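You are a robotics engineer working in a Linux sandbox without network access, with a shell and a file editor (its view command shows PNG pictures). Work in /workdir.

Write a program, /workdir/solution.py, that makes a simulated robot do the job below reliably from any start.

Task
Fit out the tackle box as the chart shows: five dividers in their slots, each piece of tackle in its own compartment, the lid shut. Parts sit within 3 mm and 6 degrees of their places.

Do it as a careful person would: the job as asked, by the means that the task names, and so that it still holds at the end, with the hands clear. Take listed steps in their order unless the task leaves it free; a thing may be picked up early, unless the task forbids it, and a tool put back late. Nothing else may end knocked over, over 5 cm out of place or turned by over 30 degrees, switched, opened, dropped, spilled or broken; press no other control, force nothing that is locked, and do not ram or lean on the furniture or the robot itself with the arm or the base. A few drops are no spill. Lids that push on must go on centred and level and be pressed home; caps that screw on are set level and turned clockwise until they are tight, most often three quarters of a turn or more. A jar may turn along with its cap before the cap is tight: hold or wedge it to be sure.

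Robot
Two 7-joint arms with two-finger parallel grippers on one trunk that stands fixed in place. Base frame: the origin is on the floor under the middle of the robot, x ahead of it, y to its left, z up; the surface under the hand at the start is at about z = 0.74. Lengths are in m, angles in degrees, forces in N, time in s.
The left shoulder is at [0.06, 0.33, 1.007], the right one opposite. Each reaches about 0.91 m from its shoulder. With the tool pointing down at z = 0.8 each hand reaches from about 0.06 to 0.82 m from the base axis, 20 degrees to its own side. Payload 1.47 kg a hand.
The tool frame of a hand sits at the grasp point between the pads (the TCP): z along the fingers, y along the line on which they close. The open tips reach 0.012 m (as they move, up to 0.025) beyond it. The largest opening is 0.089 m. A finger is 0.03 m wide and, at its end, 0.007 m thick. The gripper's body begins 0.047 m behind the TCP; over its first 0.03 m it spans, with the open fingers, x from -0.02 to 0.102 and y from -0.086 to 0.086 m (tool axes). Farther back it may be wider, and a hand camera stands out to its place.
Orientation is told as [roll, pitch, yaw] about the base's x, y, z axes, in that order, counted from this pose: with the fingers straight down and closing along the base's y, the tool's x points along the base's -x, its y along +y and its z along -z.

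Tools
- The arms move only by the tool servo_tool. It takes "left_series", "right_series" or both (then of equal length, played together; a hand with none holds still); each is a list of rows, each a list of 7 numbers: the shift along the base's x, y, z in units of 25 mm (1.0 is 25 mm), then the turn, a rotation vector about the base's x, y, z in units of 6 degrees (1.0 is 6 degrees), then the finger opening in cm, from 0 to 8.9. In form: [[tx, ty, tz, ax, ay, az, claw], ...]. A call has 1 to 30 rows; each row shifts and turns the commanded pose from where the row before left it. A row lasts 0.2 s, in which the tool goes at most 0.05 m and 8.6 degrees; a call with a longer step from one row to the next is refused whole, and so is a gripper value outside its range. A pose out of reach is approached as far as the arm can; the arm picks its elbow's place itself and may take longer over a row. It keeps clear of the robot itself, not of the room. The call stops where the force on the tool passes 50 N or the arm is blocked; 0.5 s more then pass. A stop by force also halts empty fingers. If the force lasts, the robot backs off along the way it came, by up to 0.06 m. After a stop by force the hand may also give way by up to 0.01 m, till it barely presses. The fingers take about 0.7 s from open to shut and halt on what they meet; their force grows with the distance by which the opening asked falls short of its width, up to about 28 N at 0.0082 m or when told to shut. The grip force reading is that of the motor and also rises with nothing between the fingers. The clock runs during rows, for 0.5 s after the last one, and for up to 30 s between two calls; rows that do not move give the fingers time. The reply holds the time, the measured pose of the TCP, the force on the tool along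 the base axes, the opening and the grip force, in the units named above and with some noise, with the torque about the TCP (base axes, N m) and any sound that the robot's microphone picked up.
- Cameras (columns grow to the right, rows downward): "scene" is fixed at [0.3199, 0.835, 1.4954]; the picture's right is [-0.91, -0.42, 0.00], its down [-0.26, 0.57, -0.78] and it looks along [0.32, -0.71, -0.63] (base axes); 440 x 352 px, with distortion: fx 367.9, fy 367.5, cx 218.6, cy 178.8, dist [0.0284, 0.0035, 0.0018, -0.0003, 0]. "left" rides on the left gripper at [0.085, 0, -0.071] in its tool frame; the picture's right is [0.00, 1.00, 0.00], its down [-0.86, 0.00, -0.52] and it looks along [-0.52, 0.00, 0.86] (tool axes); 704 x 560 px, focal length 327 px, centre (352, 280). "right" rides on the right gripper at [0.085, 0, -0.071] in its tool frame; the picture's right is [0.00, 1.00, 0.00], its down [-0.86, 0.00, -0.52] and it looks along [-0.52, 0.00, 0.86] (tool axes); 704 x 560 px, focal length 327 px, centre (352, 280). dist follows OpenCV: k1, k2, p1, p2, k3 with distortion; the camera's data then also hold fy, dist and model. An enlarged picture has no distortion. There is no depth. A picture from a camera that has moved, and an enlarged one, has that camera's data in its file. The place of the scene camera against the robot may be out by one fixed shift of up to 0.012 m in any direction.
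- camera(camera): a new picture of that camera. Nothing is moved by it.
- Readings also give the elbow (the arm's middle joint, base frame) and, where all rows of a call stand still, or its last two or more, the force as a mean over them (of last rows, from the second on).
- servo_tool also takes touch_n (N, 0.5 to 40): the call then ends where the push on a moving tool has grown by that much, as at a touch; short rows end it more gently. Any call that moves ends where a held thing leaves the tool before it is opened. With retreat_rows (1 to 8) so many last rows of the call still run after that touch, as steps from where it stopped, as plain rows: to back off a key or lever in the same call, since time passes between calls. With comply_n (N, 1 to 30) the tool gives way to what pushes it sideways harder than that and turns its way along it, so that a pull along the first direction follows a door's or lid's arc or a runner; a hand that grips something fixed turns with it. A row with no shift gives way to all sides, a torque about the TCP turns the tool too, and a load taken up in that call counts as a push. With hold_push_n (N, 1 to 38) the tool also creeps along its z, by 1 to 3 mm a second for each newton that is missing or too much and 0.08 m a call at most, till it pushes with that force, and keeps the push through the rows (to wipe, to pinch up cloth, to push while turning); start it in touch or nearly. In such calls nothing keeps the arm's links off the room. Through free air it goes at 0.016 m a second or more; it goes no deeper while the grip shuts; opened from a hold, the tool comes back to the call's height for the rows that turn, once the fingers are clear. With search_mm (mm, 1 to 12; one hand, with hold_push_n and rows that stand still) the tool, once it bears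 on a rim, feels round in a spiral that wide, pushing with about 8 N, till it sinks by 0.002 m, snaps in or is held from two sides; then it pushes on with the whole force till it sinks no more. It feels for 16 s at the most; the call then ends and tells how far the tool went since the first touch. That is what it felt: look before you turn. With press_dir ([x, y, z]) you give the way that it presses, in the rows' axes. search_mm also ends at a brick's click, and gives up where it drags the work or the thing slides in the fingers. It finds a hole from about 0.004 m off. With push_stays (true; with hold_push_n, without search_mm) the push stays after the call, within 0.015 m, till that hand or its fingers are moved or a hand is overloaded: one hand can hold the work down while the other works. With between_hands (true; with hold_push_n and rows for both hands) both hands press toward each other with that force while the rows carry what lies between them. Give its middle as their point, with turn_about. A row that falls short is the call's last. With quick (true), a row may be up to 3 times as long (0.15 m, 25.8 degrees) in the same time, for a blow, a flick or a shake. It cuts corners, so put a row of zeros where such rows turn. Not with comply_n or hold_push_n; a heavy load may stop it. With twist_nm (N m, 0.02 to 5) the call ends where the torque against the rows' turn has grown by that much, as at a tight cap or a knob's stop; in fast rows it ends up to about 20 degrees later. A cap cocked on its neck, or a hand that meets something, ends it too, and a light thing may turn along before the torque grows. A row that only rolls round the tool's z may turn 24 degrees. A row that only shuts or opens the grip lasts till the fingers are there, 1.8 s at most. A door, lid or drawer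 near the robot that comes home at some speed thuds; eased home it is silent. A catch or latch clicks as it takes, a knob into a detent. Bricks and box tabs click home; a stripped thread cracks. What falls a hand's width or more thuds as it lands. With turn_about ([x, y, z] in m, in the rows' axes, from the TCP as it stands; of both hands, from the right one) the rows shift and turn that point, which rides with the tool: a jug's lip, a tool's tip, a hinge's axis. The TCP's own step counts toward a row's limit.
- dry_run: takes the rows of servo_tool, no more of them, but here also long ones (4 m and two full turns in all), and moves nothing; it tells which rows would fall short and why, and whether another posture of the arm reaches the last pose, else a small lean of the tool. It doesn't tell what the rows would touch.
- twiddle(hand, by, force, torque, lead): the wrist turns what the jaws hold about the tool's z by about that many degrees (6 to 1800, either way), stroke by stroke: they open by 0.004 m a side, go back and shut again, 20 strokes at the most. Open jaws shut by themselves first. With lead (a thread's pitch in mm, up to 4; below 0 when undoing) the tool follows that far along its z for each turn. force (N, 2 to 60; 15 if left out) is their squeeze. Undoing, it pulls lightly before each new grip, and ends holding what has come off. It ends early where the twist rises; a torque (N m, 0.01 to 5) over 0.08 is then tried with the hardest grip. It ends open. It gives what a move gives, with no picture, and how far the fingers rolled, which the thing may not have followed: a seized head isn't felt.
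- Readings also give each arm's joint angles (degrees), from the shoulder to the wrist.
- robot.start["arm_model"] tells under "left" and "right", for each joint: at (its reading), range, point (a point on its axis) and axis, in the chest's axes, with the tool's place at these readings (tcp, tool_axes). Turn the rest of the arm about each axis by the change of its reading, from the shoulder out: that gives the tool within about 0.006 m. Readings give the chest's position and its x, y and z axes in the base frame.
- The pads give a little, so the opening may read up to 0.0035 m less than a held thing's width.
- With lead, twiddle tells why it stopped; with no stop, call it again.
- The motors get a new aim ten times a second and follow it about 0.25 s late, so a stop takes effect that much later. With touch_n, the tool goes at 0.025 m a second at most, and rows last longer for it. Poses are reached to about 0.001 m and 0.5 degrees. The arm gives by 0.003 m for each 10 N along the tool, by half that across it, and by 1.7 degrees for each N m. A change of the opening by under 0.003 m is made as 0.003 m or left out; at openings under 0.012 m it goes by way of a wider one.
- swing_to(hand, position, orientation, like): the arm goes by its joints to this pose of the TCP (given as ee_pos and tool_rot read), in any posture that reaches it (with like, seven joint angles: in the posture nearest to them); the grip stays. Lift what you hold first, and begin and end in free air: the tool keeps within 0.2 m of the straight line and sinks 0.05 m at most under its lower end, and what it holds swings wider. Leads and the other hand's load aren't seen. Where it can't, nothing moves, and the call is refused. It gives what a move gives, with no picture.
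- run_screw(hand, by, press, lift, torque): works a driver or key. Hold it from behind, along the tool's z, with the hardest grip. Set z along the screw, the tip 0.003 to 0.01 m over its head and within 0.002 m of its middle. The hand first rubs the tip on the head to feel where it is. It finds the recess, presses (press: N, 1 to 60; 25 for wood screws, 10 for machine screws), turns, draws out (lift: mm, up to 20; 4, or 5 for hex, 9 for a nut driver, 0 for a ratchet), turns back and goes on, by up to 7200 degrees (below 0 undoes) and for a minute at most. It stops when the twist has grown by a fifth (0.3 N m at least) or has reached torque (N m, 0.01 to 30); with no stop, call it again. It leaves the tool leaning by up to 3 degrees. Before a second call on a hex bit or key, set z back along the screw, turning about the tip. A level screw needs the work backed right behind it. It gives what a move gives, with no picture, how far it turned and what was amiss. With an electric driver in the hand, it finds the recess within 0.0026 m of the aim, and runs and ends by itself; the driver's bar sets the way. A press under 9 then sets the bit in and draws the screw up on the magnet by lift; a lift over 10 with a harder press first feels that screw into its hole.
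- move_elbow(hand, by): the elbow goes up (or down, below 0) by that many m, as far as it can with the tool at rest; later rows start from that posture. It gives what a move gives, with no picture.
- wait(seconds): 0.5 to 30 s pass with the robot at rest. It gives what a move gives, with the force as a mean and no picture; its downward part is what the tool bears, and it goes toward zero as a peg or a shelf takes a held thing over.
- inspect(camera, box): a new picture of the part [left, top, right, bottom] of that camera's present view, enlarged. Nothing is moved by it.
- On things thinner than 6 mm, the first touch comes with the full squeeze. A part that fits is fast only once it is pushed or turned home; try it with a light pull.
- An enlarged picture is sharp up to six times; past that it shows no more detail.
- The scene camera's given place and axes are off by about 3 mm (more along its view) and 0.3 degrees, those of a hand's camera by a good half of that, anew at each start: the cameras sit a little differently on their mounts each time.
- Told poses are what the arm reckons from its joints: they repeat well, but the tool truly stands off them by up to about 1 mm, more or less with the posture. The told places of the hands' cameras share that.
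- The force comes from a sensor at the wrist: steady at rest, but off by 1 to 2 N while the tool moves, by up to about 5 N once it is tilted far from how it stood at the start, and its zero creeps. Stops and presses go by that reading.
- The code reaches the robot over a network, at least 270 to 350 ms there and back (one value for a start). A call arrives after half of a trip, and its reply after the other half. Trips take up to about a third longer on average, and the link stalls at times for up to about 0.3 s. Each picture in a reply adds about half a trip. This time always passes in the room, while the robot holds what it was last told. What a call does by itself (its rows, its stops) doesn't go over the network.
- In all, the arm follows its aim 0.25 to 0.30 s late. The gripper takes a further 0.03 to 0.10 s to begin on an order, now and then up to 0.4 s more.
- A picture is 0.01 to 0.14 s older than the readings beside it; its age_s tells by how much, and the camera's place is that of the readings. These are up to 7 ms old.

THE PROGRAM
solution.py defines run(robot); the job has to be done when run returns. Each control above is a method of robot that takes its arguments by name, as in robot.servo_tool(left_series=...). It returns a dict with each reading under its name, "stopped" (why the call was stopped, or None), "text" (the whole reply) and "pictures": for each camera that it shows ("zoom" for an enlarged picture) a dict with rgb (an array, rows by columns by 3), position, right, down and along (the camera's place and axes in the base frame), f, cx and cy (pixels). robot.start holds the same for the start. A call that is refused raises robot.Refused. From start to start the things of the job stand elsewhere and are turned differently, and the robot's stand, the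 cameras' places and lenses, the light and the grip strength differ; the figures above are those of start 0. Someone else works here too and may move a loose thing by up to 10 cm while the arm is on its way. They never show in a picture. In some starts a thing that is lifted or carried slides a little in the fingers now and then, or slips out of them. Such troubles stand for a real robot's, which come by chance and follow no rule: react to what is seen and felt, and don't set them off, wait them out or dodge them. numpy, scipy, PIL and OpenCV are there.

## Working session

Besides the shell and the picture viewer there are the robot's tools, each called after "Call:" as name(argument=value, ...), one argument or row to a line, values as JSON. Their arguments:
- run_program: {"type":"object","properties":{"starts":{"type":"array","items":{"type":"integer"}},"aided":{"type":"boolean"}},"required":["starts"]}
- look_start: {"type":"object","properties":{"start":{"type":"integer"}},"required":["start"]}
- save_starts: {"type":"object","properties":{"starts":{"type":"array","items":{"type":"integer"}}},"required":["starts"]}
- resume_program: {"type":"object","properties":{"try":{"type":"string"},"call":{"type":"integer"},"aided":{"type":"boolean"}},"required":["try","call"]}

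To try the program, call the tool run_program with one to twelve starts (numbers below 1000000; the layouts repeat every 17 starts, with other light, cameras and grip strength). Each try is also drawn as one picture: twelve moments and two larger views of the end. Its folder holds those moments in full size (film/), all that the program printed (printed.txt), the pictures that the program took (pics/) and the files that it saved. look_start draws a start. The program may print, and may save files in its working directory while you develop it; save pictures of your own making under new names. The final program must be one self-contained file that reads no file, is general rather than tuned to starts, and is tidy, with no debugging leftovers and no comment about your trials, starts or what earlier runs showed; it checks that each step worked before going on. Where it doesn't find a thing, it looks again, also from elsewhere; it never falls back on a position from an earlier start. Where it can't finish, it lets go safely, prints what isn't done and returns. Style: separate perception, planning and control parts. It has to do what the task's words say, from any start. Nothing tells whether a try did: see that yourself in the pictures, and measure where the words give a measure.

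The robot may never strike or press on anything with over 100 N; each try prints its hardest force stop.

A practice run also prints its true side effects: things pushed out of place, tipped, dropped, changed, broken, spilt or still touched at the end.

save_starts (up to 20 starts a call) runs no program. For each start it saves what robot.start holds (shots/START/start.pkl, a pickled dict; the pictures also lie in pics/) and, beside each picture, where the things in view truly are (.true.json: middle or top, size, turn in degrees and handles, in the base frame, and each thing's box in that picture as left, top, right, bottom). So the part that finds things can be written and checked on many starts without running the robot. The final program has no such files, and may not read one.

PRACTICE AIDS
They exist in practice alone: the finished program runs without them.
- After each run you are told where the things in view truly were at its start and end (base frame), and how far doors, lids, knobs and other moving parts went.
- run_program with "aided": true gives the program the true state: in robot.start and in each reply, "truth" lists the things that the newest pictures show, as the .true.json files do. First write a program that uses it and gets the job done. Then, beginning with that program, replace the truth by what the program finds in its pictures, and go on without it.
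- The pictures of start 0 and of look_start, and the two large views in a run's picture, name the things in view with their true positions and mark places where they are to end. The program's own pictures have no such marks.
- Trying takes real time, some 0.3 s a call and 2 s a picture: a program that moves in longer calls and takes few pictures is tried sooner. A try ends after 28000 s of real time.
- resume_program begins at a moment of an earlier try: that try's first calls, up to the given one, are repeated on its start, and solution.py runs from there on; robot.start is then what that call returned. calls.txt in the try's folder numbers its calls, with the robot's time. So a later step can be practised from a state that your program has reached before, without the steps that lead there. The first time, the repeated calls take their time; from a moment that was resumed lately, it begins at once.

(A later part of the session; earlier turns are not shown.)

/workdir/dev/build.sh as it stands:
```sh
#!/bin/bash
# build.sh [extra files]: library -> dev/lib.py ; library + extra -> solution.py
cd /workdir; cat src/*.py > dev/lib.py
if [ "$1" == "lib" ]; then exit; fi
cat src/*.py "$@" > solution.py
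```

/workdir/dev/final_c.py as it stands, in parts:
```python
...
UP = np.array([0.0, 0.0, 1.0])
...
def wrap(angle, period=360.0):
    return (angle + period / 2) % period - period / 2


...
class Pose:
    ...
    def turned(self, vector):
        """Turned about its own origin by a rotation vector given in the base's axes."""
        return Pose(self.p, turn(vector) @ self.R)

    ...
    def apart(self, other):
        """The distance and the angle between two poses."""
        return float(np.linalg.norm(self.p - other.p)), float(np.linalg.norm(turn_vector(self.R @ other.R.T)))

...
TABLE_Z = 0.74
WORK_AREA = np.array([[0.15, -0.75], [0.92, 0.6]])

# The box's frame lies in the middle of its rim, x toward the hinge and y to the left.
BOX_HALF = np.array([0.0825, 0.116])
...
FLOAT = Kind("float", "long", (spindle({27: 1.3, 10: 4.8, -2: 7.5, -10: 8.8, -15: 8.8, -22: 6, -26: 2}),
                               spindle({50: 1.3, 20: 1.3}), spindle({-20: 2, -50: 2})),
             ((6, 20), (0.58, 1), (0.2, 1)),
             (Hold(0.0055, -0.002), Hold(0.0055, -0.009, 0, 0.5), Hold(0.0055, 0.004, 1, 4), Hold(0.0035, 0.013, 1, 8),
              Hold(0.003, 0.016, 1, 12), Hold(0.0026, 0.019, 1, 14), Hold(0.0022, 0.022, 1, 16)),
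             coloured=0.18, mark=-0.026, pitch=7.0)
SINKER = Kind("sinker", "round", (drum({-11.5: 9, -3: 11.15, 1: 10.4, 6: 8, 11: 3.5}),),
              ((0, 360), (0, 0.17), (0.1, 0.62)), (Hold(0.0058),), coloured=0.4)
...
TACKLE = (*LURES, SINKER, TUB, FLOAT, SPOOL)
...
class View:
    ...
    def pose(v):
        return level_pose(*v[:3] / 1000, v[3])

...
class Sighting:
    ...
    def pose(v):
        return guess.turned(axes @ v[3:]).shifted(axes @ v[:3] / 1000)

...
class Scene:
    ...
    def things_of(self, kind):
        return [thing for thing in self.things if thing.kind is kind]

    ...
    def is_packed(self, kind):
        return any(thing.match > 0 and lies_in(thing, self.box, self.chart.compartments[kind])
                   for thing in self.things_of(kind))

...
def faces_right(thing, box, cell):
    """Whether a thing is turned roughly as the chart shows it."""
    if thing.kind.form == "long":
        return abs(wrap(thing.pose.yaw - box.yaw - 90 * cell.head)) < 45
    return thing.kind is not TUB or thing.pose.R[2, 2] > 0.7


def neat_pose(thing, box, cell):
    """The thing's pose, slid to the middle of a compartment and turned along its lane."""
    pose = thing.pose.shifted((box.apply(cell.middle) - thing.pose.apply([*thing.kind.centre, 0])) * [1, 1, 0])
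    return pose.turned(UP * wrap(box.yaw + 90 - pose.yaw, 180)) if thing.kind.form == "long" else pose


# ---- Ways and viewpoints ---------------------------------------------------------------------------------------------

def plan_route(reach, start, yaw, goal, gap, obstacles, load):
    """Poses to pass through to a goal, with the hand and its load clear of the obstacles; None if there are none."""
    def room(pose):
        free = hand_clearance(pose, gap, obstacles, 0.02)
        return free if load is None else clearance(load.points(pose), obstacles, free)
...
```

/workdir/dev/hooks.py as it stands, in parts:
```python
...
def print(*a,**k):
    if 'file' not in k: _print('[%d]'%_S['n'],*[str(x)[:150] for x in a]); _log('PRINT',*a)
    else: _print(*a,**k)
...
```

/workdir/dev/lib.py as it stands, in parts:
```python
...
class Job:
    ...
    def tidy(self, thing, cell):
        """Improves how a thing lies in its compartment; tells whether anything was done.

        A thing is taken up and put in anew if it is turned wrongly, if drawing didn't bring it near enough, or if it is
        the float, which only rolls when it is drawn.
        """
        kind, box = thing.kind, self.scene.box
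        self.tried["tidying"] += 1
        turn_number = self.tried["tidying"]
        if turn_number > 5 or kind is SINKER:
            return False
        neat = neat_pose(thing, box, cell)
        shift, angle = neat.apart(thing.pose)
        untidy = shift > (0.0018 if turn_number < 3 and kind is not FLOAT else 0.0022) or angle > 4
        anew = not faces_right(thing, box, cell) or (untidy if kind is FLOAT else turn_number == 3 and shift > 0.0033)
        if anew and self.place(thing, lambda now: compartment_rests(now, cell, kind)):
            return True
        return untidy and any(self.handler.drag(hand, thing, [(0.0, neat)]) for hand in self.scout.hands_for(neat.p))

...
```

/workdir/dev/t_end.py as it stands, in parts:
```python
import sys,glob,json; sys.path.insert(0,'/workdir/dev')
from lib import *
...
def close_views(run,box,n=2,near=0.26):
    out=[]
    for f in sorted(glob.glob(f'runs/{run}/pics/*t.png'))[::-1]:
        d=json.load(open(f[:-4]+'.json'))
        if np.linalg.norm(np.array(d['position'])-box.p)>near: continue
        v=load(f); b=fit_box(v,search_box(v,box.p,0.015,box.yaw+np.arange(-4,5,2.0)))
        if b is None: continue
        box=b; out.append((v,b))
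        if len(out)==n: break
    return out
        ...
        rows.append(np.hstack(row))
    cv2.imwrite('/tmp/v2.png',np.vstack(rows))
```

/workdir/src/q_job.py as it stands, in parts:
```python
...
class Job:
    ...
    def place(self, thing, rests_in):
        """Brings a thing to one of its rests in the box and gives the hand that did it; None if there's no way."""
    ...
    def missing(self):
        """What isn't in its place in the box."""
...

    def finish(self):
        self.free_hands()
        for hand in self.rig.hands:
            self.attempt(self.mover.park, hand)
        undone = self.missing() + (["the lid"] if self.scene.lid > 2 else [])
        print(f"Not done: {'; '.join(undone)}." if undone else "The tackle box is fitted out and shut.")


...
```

```bash
cd /workdir; sed -n '2494,2582p' solution.py; sed -n '1840,1875p' solution.py
```

```text
class Handler:
    """Picks things up, puts them down and works the lid."""

    def __init__(self, scout):
        self.scout, self.mover, self.rig, self.scene = scout, scout.mover, scout.rig, scout.scene
        self.failed = []

    def choose(self, thing, rests, bearings=()):
        """The best hand, grasp and release for bringing a thing to one of the rests, or None.

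        Grasps like one that has failed are left out. With bearings, the other hand is sent to watch the box.
        """
        refused = {hand: [] for hand in self.rig.hands}

        def plans(hand):
            unseen = all(view.side != hand.side for view in thing.views)
            transfers = plan_transfers(hand.reach, thing, rests, self.scene.obstacles(thing))
            for cost, (grasp, release) in islice(transfers, 150):
                if len(refused[hand]) > 7:
                    return
                yield cost + 4 * unseen, hand, grasp, release

        for _, hand, grasp, release in heapq.merge(*map(plans, self.rig.hands), key=lambda plan: plan[0]):
            if any(is_alike(grasp.tool, tool) for tool in self.failed + refused[hand]):
                continue
            self.mover.unwind(hand)
            self.mover.stand_by(hand, grasp.tool, bearings)
            if hand.can_reach(hand.reach.within(grasp.tool.raised(0.1)), grasp.tool, grasp.tool.raised(0.06),
                              release.tool.raised(0.05), release.tool):
                return hand, grasp, release
            refused[hand].append(grasp.tool)
        return None

    def pick(self, hand, thing, grasp):
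        """Takes a thing and lifts it."""
        name, width = thing.kind.name, grasp.load.width
        self.mover.travel(hand, grasp.tool.shifted(-0.065 * grasp.way_in), max(grasp.opening, 0.05))
        planned = thing.pose
        if not self.scout.confirm(hand, thing):
            self.failed.append(grasp.tool)
            raise Setback(f"the {name} has moved")
        tool = thing.pose @ planned.inverse() @ grasp.tool
        hand.grip(grasp.opening)
        stopped = hand.move(tool.shifted(-0.03 * grasp.way_in), touch_n=12) or hand.move(tool, step=0.005, touch_n=6)
        blocked = stopped and hand.pose.apart(tool)[0] > 0.003
        if not blocked:
            hand.grip(0.0)
        if blocked or not hand.holds(width):
            hand.grip(grasp.opening)
            hand.move(tool.shifted(-0.06 * grasp.way_in), step=0.02)
            thing.views = ()
            self.failed.append(grasp.tool)
            raise Setback(f"the fingers {'were blocked at' if blocked else 'missed'} the {name}")
        hand.load = grasp.load.slid(hand.pose.inverse() @ tool @ grasp.load.pose, hand.gap)
        self.scene.things.remove(thing)
        hand.move(hand.pose.shifted(-0.015 * grasp.way_in), hand.pose.shifted(-0.055 * grasp.way_in), step=0.012)
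        hand.check_load()

    def best_release(self, hand, rests, like=None):
        """The best release of the load into one of the rests; with like, the tool is turned about as in that one."""
        load = hand.load
        rests = [rest for rest in rests if like is None or (rest.pose @ load.pose.inverse()).apart(like.tool)[1] < 45]
        for _, release in plan_releases(hand.reach, load, rests, self.scene.obstacles()):
            return release
        raise Setback(f"the {load.kind.name} can't be put down as it sits in the fingers")

    def bring_to_box(self, hand, release, bearings):
        """Carries the load to over the front lane, and has the other hand check that the box is still there."""
        hover, box = hover_pose(release.tool, hand.load, 0.024), self.scene.box
        depth = box.local(hover.p)[0] - lane_x(0)
        if (depth > 0.03 and not self.scene.is_over_box(hand.pose.p)) or not self.mover.is_posted(hand.other, bearings):
            self.mover.travel(hand, hover.shifted(-depth * box.R[:, 0]))
            self.mover.post(hand.other, bearings)
            self.scout.check_box(hand.other)

    def line_up(self, hand, rests_in, release):
        """Holds the load over its place in the box until measuring both no longer changes the release."""
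        release = self.best_release(hand, rests_in(self.scene.box), release)
        for _ in range(4):
            hover = hover_pose(release.tool, hand.load, 0.014)
            self.mover.travel(hand, hover)
            measured = self.scout.in_hand(hand)
            hand.check_load()
            release = self.best_release(hand, rests_in(self.scene.box), release)
            shift, angle = hover_pose(release.tool, hand.load, 0.014).apart(hover)
            if shift < 0.005 and angle < 4 and (measured or hand.load.kind is not DIVIDER):
                return release
        raise Setback(f"the {hand.load.kind.name} couldn't be lined up with its place")

def hover_pose(tool, load, height):
    """The tool pose raised until both its fingers and its load are that high over the rim."""
    lowest = min(load.points(tool)[:, 2].min(), finger_points(tool, load.width)[:, 2].min())
    return tool.raised(max(RIM_Z + height - lowest, 0.002))


def straight_entry(release, load):
    """Tool poses that lower a piece of tackle. Once the fingers are inside, they give up the margin at their side."""
    length = np.linalg.norm(release.shift)
    back = release.shift * min(length, 0.0012) / max(length, 1e-6)
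    return [hover_pose(release.tool, load, 0.004), release.tool.raised(0.004), release.tool.shifted(-back)]


def tilted_entry(seated, load, box):
    """Tool poses that lead a divider into its slot.

    It fits its lane too closely to go straight in. One corner dips in first, well clear of the front wall, and is
    brought up against that wall; then the divider is turned upright and goes down.
    """
    divider, back, hinge = seated @ load.pose, box.R[:, 0], box.R[:, 1]
    corner = divider.p - DIVIDER.half[0] * back - DIVIDER.half[2] * UP

    def pose(inward, height, tilt):
        return seated.turned_about(corner, -tilt * hinge).shifted(inward * back + (box.p[2] + height - corner[2]) * UP)

    stages = [pose(0.0018, 0.005, 8), pose(0.0018, -0.003, 8), pose(-0.0009, -0.0035, 8), pose(-0.0012, -0.004, 0),
              pose(-0.0005, -0.009, 0)]
    return [stage for stage in stages for _ in range(2)] + [seated.shifted(-0.0005 * back)]


def slide_between(start, end, count=5):
    """Poses that lead from one pose to another by a straight shift and a steady turn."""
    angle = turn_vector(end.R @ start.R.T)
    return [start.turned(angle * part).shifted((end.p - start.p) * part) for part in np.linspace(0, 1, count)]
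```

```bash
cd /workdir; cat > /tmp/p413.py <<'EOF'
import sys; sys.path.insert(0,'/workdir/dev')
from t_end import *
run='053_start413'
fs=[f for f in sorted(glob.glob(f'runs/{run}/pics/*t.png'),key=lambda f:int(f.split('/')[-1].split('_')[0]))]
sel=[f for f in fs if 150<int(f.split('/')[-1].split('_')[0])<260][::3][:12]
tiles=[]
for f in sel:
    im=cv2.resize(cv2.imread(f),(440,350),interpolation=cv2.INTER_AREA); cv2.putText(im,f.split('/')[-1],(3,15),0,0.5,(255,255,255),1); tiles.append(im)
while len(tiles)%4: tiles.append(tiles[0]*0)
cv2.imwrite('/tmp/v2.png',np.vstack([np.hstack(tiles[i:i+4]) for i in range(0,len(tiles),4)]))
EOF
python3 /tmp/p413.py; tail -3 runs/053_start413/printed.txt; tail -1 runs/053_start413/calls.txt
```

```text
Setback: no way to take the divider was found.
Setback: no way to take the divider was found.
Not done: the divider in lane 1, slot 4; the lid.
1712 2884.0 s servo_tool
```

View /tmp/v2.png

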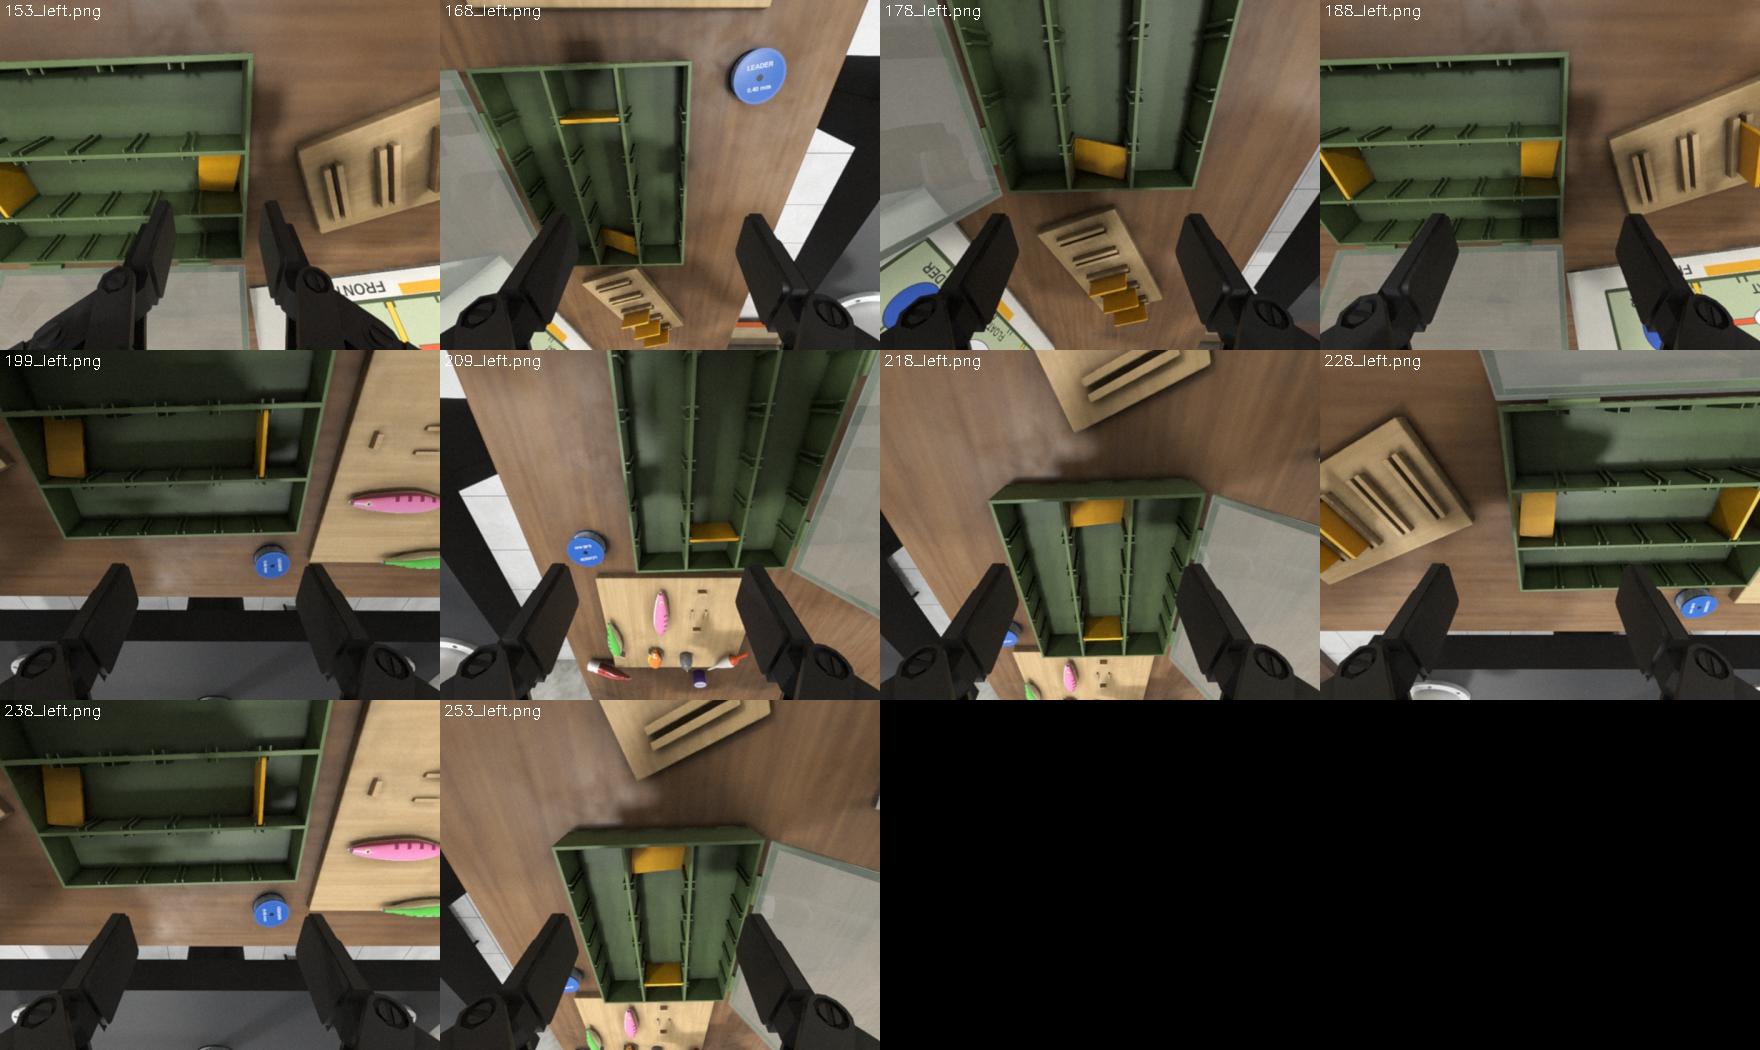

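```bash
cd /workdir; grep -h "inspect True sinker.*OFF" runs/05[4-7]*/log.txt runs/050*/log.txt | cut -c1-120; for d in runs/057*; do echo $d $(grep "inspect True.*OFF" $d/log.txt | awk '{k=$5; for(i=1;i<=NF;i++) if($i=="OFF") {last[k]=$(i+1)" "$(i+2); n[k]++}} END{for(k in last) printf "%s %s (%d) | ", substr(k,1,3), last[k], n[k]}'); done
```

```text
[308 531s] inspect True sinker m0.57 err -1,1,0 yaw 0 tilt 0/0 OFF -1,-0 y2 [303, 307]
[419 900s] inspect True sinker m0.64 err -2,2,0 yaw 0 tilt 0/0 OFF -1,2 y3 [414, 418]
[301 561s] inspect True sinker m0.62 err -3,5,0 yaw 0 tilt 0/0 OFF -3,4 y2 [296, 300]
[363 666s] inspect True sinker m0.77 err -0,0,0 yaw 0 tilt 0/0 OFF -0,1 y-2 [357, 362]
[340 613s] inspect True sinker m0.74 err 0,1,0 yaw 0 tilt 0/0 OFF 0,0 y-1 [334, 339]
[459 930s] inspect True sinker m0.61 err -3,7,0 yaw 0 tilt 0/0 OFF -2,7 y-2 [454, 458]
[592 1250s] inspect True sinker m0.68 err -6,3,0 yaw 0 tilt 0/0 OFF -5,2 y-1 [587, 591]
[332 620s] inspect True sinker m0.82 err -0,1,0 yaw 0 tilt 0/0 OFF -0,-0 y-4 [326, 331]
[304 556s] inspect True sinker m0.72 err -0,-1,0 yaw 0 tilt 0/0 OFF 0,-2 y-76 [299, 303]
[366 688s] inspect True sinker m0.62 err -3,5,0 yaw 0 tilt 0/0 OFF -2,4 y3 [361, 365]
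[347 621s] inspect True sinker m0.58 err -2,3,0 yaw 0 tilt 0/0 OFF -2,3 y-1 [342, 346]
[366 681s] inspect True sinker m0.62 err -3,4,0 yaw 0 tilt 0/0 OFF -3,3 y-2 [361, 365]
[363 687s] inspect True sinker m0.63 err -1,3,0 yaw 0 tilt 0/0 OFF -2,4 y0 [358, 362]
[366 661s] inspect True sinker m0.61 err -2,1,-0 yaw 0 tilt 0/0 OFF -2,3 y-3 [363, 366]
[338 650s] inspect True sinker m0.71 err 0,1,0 yaw 0 tilt 0/0 OFF 0,0 y1 [334, 338]
[385 662s] inspect True sinker m0.63 err -2,4,0 yaw 0 tilt 0/0 OFF -3,2 y1 [382, 385]
[346 660s] inspect True sinker m0.77 err 0,1,0 yaw 0 tilt 0/0 OFF 0,0 y0 [342, 346]
[394 709s] inspect True sinker m0.66 err -1,2,0 yaw 0 tilt 0/0 OFF -2,-0 y1 [391, 394]
[340 593s] inspect True sinker m0.60 err -1,2,0 yaw 0 tilt 0/0 OFF -1,2 y-1 [337, 340]
[462 814s] inspect True sinker m0.60 err -2,3,0 yaw 0 tilt 0/0 OFF -2,3 y0 [459, 462]
[334 606s] inspect True sinker m0.58 err -2,2,0 yaw 0 tilt 0/0 OFF -3,4 y-1 [331, 334]
[360 656s] inspect True sinker m0.78 err -1,2,0 yaw 0 tilt 0/0 OFF 0,0 y1 [356, 360]
[354 683s] inspect True sinker m0.81 err 1,-0,0 yaw 0 tilt 0/0 OFF 0,1 y1 [350, 354]
[312 567s] inspect True sinker m0.61 err -4,7,0 yaw 0 tilt 0/0 OFF -4,6 y3 [309, 312]
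[462 954s] inspect True sinker m0.82 err -1,-0,0 yaw 0 tilt 0/0 OFF 0,-1 y-2 [458, 462]
[346 648s] inspect True sinker m0.60 err -1,1,0 yaw 0 tilt 0/0 OFF -1,1 y-1 [343, 346]
[346 650s] inspect True sinker m0.66 err -2,0,0 yaw 0 tilt 0/0 OFF -2,-1 y1 [343, 346]
[345 610s] inspect True sinker m0.59 err -3,3,0 yaw 0 tilt 0/0 OFF -2,5 y2 [342, 345]
[314 589s] inspect True sinker m0.59 err -3,3,-0 yaw 0 tilt 81/0 OFF -3,1 y164 [311, 314]
[462 864s] inspect True sinker m0.79 err -2,3,8 yaw 0 tilt 4/0 OFF -2,1 y-81 [459, 462]
[343 612s] inspect True sinker m0.63 err -3,4,0 yaw 0 tilt 0/0 OFF -3,4 y1 [340, 343]
[477 865s] inspect True sinker m0.80 err 0,0,0 yaw 0 tilt 0/0 OFF 0,-1 y-1 [474, 477]
[323 616s] inspect True sinker m0.58 err -1,4,0 yaw 0 tilt 0/0 OFF -2,3 y0 [320, 323]
[534 1024s] inspect True sinker m0.58 err -2,-2,0 yaw 0 tilt 0/0 OFF -2,-3 y-2 [531, 534]
[369 698s] inspect True sinker m0.70 err 0,1,0 yaw 0 tilt 0/0 OFF -0,0 y-84 [365, 369]
runs/057_start436 pop -0,1 y-1 (2) | pen -0,-2 y0 (2) | min 2,-1 y-1 (1) | lea -1,-1 y-87 (1) | sin -2,3 y-3 (1) | bea -1,-1 y-86 (2) | cra 0,-2 y-1 (3) | flo 0,0 y2 (1) |
runs/057_start437 pop 0,1 y0 (1) | pen 2,-0 y-2 (1) | min 0,-0 y-1 (1) | lea -1,-0 y-86 (1) | sin 0,0 y1 (1) | bea -0,0 y-87 (1) | cra 1,-2 y-3 (1) | flo 2,1 y0 (1) |
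runs/057_start438 pop 1,-1 y-0 (2) | pen -0,-0 y-0 (2) | min 1,0 y1 (1) | lea 1,1 y-84 (1) | sin -3,2 y1 (1) | bea -0,-1 y-83 (2) | cra 1,-3 y1 (2) | flo 0,0 y0 (1) |
runs/057_start439 pop 1,1 y-2 (1) | pen -0,1 y1 (3) | min 2,-1 y-2 (1) | lea 1,-0 y-97 (1) | sin 0,0 y0 (1) | bea -1,1 y-97 (1) | cra 0,0 y4 (1) | flo -0,0 y-0 (1) |
runs/057_start440 pop 1,0 y-0 (1) | pen 1,0 y1 (2) | min 0,1 y-1 (2) | lea -1,0 y-72 (1) | sin -2,-0 y1 (1) | bea 1,1 y-70 (2) | cra -0,-1 y1 (4) | flo 1,0 y1 (1) |
runs/057_start441 pop 0,0 y-1 (1) | pen 0,-1 y1 (3) | min 1,-2 y1 (1) | lea 0,-1 y-91 (1) | sin -1,2 y-1 (1) | bea 0,-0 y-90 (1) | cra 0,-2 y3 (1) | flo -0,0 y0 (1) |
runs/057_start442 pop -0,2 y-0 (3) | pen -0,1 y0 (2) | min 2,0 y-1 (1) | lea -0,-0 y-83 (1) | sin -2,3 y0 (1) | bea 0,-1 y-85 (1) | cra 1,-1 y-1 (2) | flo -1,-0 y-1 (1) |
runs/057_start443 pop -1,0 y0 (1) | pen -2,-0 y1 (3) | min 2,-1 y-3 (1) | lea -0,1 y-93 (2) | sin -3,4 y-1 (1) | bea 0,-0 y-90 (1) | cra 1,-1 y1 (2) | flo -0,-0 y-1 (1) |
runs/057_start444 pop -1,1 y1 (1) | pen -1,0 y-0 (2) | min 0,1 y-0 (2) | lea -0,1 y-97 (2) | sin 0,0 y1 (1) | bea 1,1 y-96 (2) | cra 1,-1 y-1 (1) | flo -1,1 y-1 (1) |
runs/057_start445 pop -1,-1 y-0 (1) | pen 1,0 y1 (2) | min 0,-1 y-0 (2) | lea -1,-0 y-103 (1) | sin 0,1 y1 (1) | bea 1,-0 y-102 (1) | cra 1,-1 y-2 (1) | flo 0,1 y-1 (1) |
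```

```bash
cd /workdir; rm -rf src_c; cp -r src src_c; python3 - <<'EOF'
import re
def sub(path,old,new):
    s=open(path).read(); assert s.count(old)==1,(path,old,s.count(old)); open(path,'w').write(s.replace(old,new))
sub('src/k_scene.py','''    return pose.turned(UP * wrap(box.yaw + 90 - pose.yaw, 180)) if thing.kind.form == "long" else pose

''','''    return pose.turned(UP * wrap(box.yaw + 90 - pose.yaw, 180)) if thing.kind.form == "long" else pose


def sits_right(thing, box, cell):
    """Whether a thing lies within the task's tolerance of its place. The grey sinker shows too faintly to be judged."""
    shift, angle = neat_pose(thing, box, cell).apart(thing.pose)
    return thing.kind is SINKER or (faces_right(thing, box, cell) and shift < PLACE_SHIFT and angle < PLACE_ANGLE)

''')
sub('src/b_models.py','''WORK_AREA = np.array([[0.15, -0.75], [0.92, 0.6]])
''','''WORK_AREA = np.array([[0.15, -0.75], [0.92, 0.6]])
PLACE_SHIFT, PLACE_ANGLE = 0.003, 6.0  # How far a part may sit off its place.
''')
sub('src/q_job.py','''        if turn_number > 5 or kind is SINKER:
            return False
''','''        if turn_number > (5 if sits_right(thing, box, cell) else 9) or kind is SINKER:
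            return False
''')
sub('src/q_job.py','''        anew = not faces_right(thing, box, cell) or (untidy if kind is FLOAT else turn_number == 3 and shift > 0.0033)
''','''        stubborn = turn_number % 3 == 0 and shift > PLACE_SHIFT
        anew = not faces_right(thing, box, cell) or (untidy if kind is FLOAT else stubborn)
''')
sub('src/q_job.py','''    def finish(self):
''','''    def askew(self):
        """What lies in its compartment but not near enough to its place."""
        scene = self.scene
        return [f"lining up the {kind.name}" for kind in TACKLE if scene.is_packed(kind)
                and not sits_right(scene.things_of(kind)[0], scene.box, scene.chart.compartments[kind])]

    def finish(self):
''')
sub('src/q_job.py','''        undone = self.missing() + (["the lid"] if self.scene.lid > 2 else [])
''','''        undone = self.missing() + self.askew() + (["the lid"] if self.scene.lid > 2 else [])
''')
EOF
cat src/*.py > /tmp/new.py; diff dev/final_c.py /tmp/new.py; awk 'length>120' /tmp/new.py; python3 -c "
import importlib.util as u; s=u.spec_from_file_location('n','/tmp/new.py'); m=u.module_from_spec(s); import sys; sys.modules['n']=m; s.loader.exec_module(m); print('ok')"
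```

```text
133a134
> PLACE_SHIFT, PLACE_ANGLE = 0.003, 6.0  # How far a part may sit off its place.
1493a1495,1500
> 
> 
> def sits_right(thing, box, cell):
>     """Whether a thing lies within the task's tolerance of its place. The grey sinker shows too faintly to be judged."""
>     shift, angle = neat_pose(thing, box, cell).apart(thing.pose)
>     return thing.kind is SINKER or (faces_right(thing, box, cell) and shift < PLACE_SHIFT and angle < PLACE_ANGLE)
okTraceback (most recent call last):
  File "<stdin>", line 19, in <module>
  File "<stdin>", line 3, in sub
AssertionError: ('src/q_job.py', '        if turn_number > 5 or kind is SINKER:\n            return False\n', 0)
```

```bash
cd /workdir; grep -n "turn_number" src/*.py | cut -c1-80; grep -n "def finish" src/*.py; cat src_c/*.py | cmp - dev/final_c.py && echo same
```

```text
src/q_job.py:191:    def finish(self):
same
```

```bash
cd /workdir; diff dev/lib.py dev/final_c.py; sed -n '/def tidy/,/def fit_divider/p' src/q_job.py; cmp runs/058_start449/solution.py dev/final_c.py && echo "run 058 used final_c"
```

```text
2800d2799
<         kind, box = thing.kind, self.scene.box
2802,2803c2801,2802
<         turn_number = self.tried["tidying"]
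<         if turn_number > 5 or kind is SINKER:
---
>         kind, box, count = thing.kind, self.scene.box, self.tried["tidying"]
>         if count > 5 or kind is SINKER:
2807,2808c2806,2807
<         untidy = shift > (0.0018 if turn_number < 3 and kind is not FLOAT else 0.0022) or angle > 4
<         anew = not faces_right(thing, box, cell) or (untidy if kind is FLOAT else turn_number == 3 and shift > 0.0033)
---
>         untidy = shift > (0.0018 if count < 3 and kind is not FLOAT else 0.0022) or angle > 4
>         anew = not faces_right(thing, box, cell) or (untidy if kind is FLOAT else count == 3 and shift > 0.0033)
    def tidy(self, thing, cell):
        """Improves how a thing lies in its compartment; tells whether anything was done.

        A thing is taken up and put in anew if it is turned wrongly, if drawing didn't bring it near enough, or if it is
        the float, which only rolls when it is drawn.
        """
        self.tried["tidying"] += 1
        kind, box, count = thing.kind, self.scene.box, self.tried["tidying"]
        if count > 5 or kind is SINKER:
            return False
        neat = neat_pose(thing, box, cell)
        shift, angle = neat.apart(thing.pose)
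        untidy = shift > (0.0018 if count < 3 and kind is not FLOAT else 0.0022) or angle > 4
        anew = not faces_right(thing, box, cell) or (untidy if kind is FLOAT else count == 3 and shift > 0.0033)
        if anew and self.place(thing, lambda now: compartment_rests(now, cell, kind)):
            return True
        return untidy and any(self.handler.drag(hand, thing, [(0.0, neat)]) for hand in self.scout.hands_for(neat.p))

    def fit_divider(self, slot):
run 058 used final_c
```

```bash
cd /workdir; python3 - <<'EOF'
def sub(path,old,new):
    s=open(path).read(); assert s.count(old)==1,(path,old,s.count(old)); open(path,'w').write(s.replace(old,new))
sub('src/q_job.py','''        if count > 5 or kind is SINKER:
''','''        if count > (5 if sits_right(thing, box, cell) else 9) or kind is SINKER:
''')
sub('src/q_job.py','''        anew = not faces_right(thing, box, cell) or (untidy if kind is FLOAT else count == 3 and shift > 0.0033)
''','''        stubborn = count % 3 == 0 and shift > PLACE_SHIFT
        anew = not faces_right(thing, box, cell) or (untidy if kind is FLOAT else stubborn)
''')
sub('src/q_job.py','''    def finish(self):
''','''    def askew(self):
        """What lies in its compartment but not near enough to its place."""
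        scene = self.scene
        return [f"lining up the {kind.name}" for kind in TACKLE if scene.is_packed(kind)
                and not sits_right(scene.things_of(kind)[0], scene.box, scene.chart.compartments[kind])]

    def finish(self):
''')
sub('src/q_job.py','''        undone = self.missing() + (["the lid"] if self.scene.lid > 2 else [])
''','''        undone = self.missing() + self.askew() + (["the lid"] if self.scene.lid > 2 else [])
''')
EOF
cat src/*.py > /tmp/new.py; diff dev/final_c.py /tmp/new.py; awk 'length>120' /tmp/new.py; grep -n "things.append\|\.things = \|things.remove" /tmp/new.py | cut -c1-170
```

```text
133a134
> PLACE_SHIFT, PLACE_ANGLE = 0.003, 6.0  # How far a part may sit off its place.
1495a1497,1502
> def sits_right(thing, box, cell):
>     """Whether a thing lies within the task's tolerance of its place. The grey sinker shows too faintly to be judged."""
>     shift, angle = neat_pose(thing, box, cell).apart(thing.pose)
>     return thing.kind is SINKER or (faces_right(thing, box, cell) and shift < PLACE_SHIFT and angle < PLACE_ANGLE)
> 
> 
2802c2809
<         if count > 5 or kind is SINKER:
---
>         if count > (5 if sits_right(thing, box, cell) else 9) or kind is SINKER:
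2807c2814,2815
<         anew = not faces_right(thing, box, cell) or (untidy if kind is FLOAT else count == 3 and shift > 0.0033)
---
>         stubborn = count % 3 == 0 and shift > PLACE_SHIFT
>         anew = not faces_right(thing, box, cell) or (untidy if kind is FLOAT else stubborn)
2885a2894,2899
>     def askew(self):
>         """What lies in its compartment but not near enough to its place."""
>         scene = self.scene
>         return [f"lining up the {kind.name}" for kind in TACKLE if scene.is_packed(kind)
>                 and not sits_right(scene.things_of(kind)[0], scene.box, scene.chart.compartments[kind])]
> 
2890c2904
<         undone = self.missing() + (["the lid"] if self.scene.lid > 2 else [])
---
>         undone = self.missing() + self.askew() + (["the lid"] if self.scene.lid > 2 else [])
2345:            scene.things = [thing for thing in scene.things if not scene.is_seated(thing)]
2399:        scene.things = [thing for thing in scene.things if thing.kind is not kind] + distinct(found + known)[:count]
2428:        self.scene.things.remove(thing)
2555:        self.scene.things.remove(thing)
2621:        self.scene.things.append(Sighting(kind, (hand.pose @ hand.load.pose).raised(-drop)))
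2752:                self.scene.things.append(Sighting(hand.load.kind, (hand.pose @ hand.load.pose).at_height(BOARD_Z)))
```

```bash
cd /workdir; cat src/*.py > solution.py; cp solution.py dev/final_d.py; dev/build.sh lib; python3 -m py_compile solution.py && echo ok; rm -rf __pycache__
```

```text
ok
```

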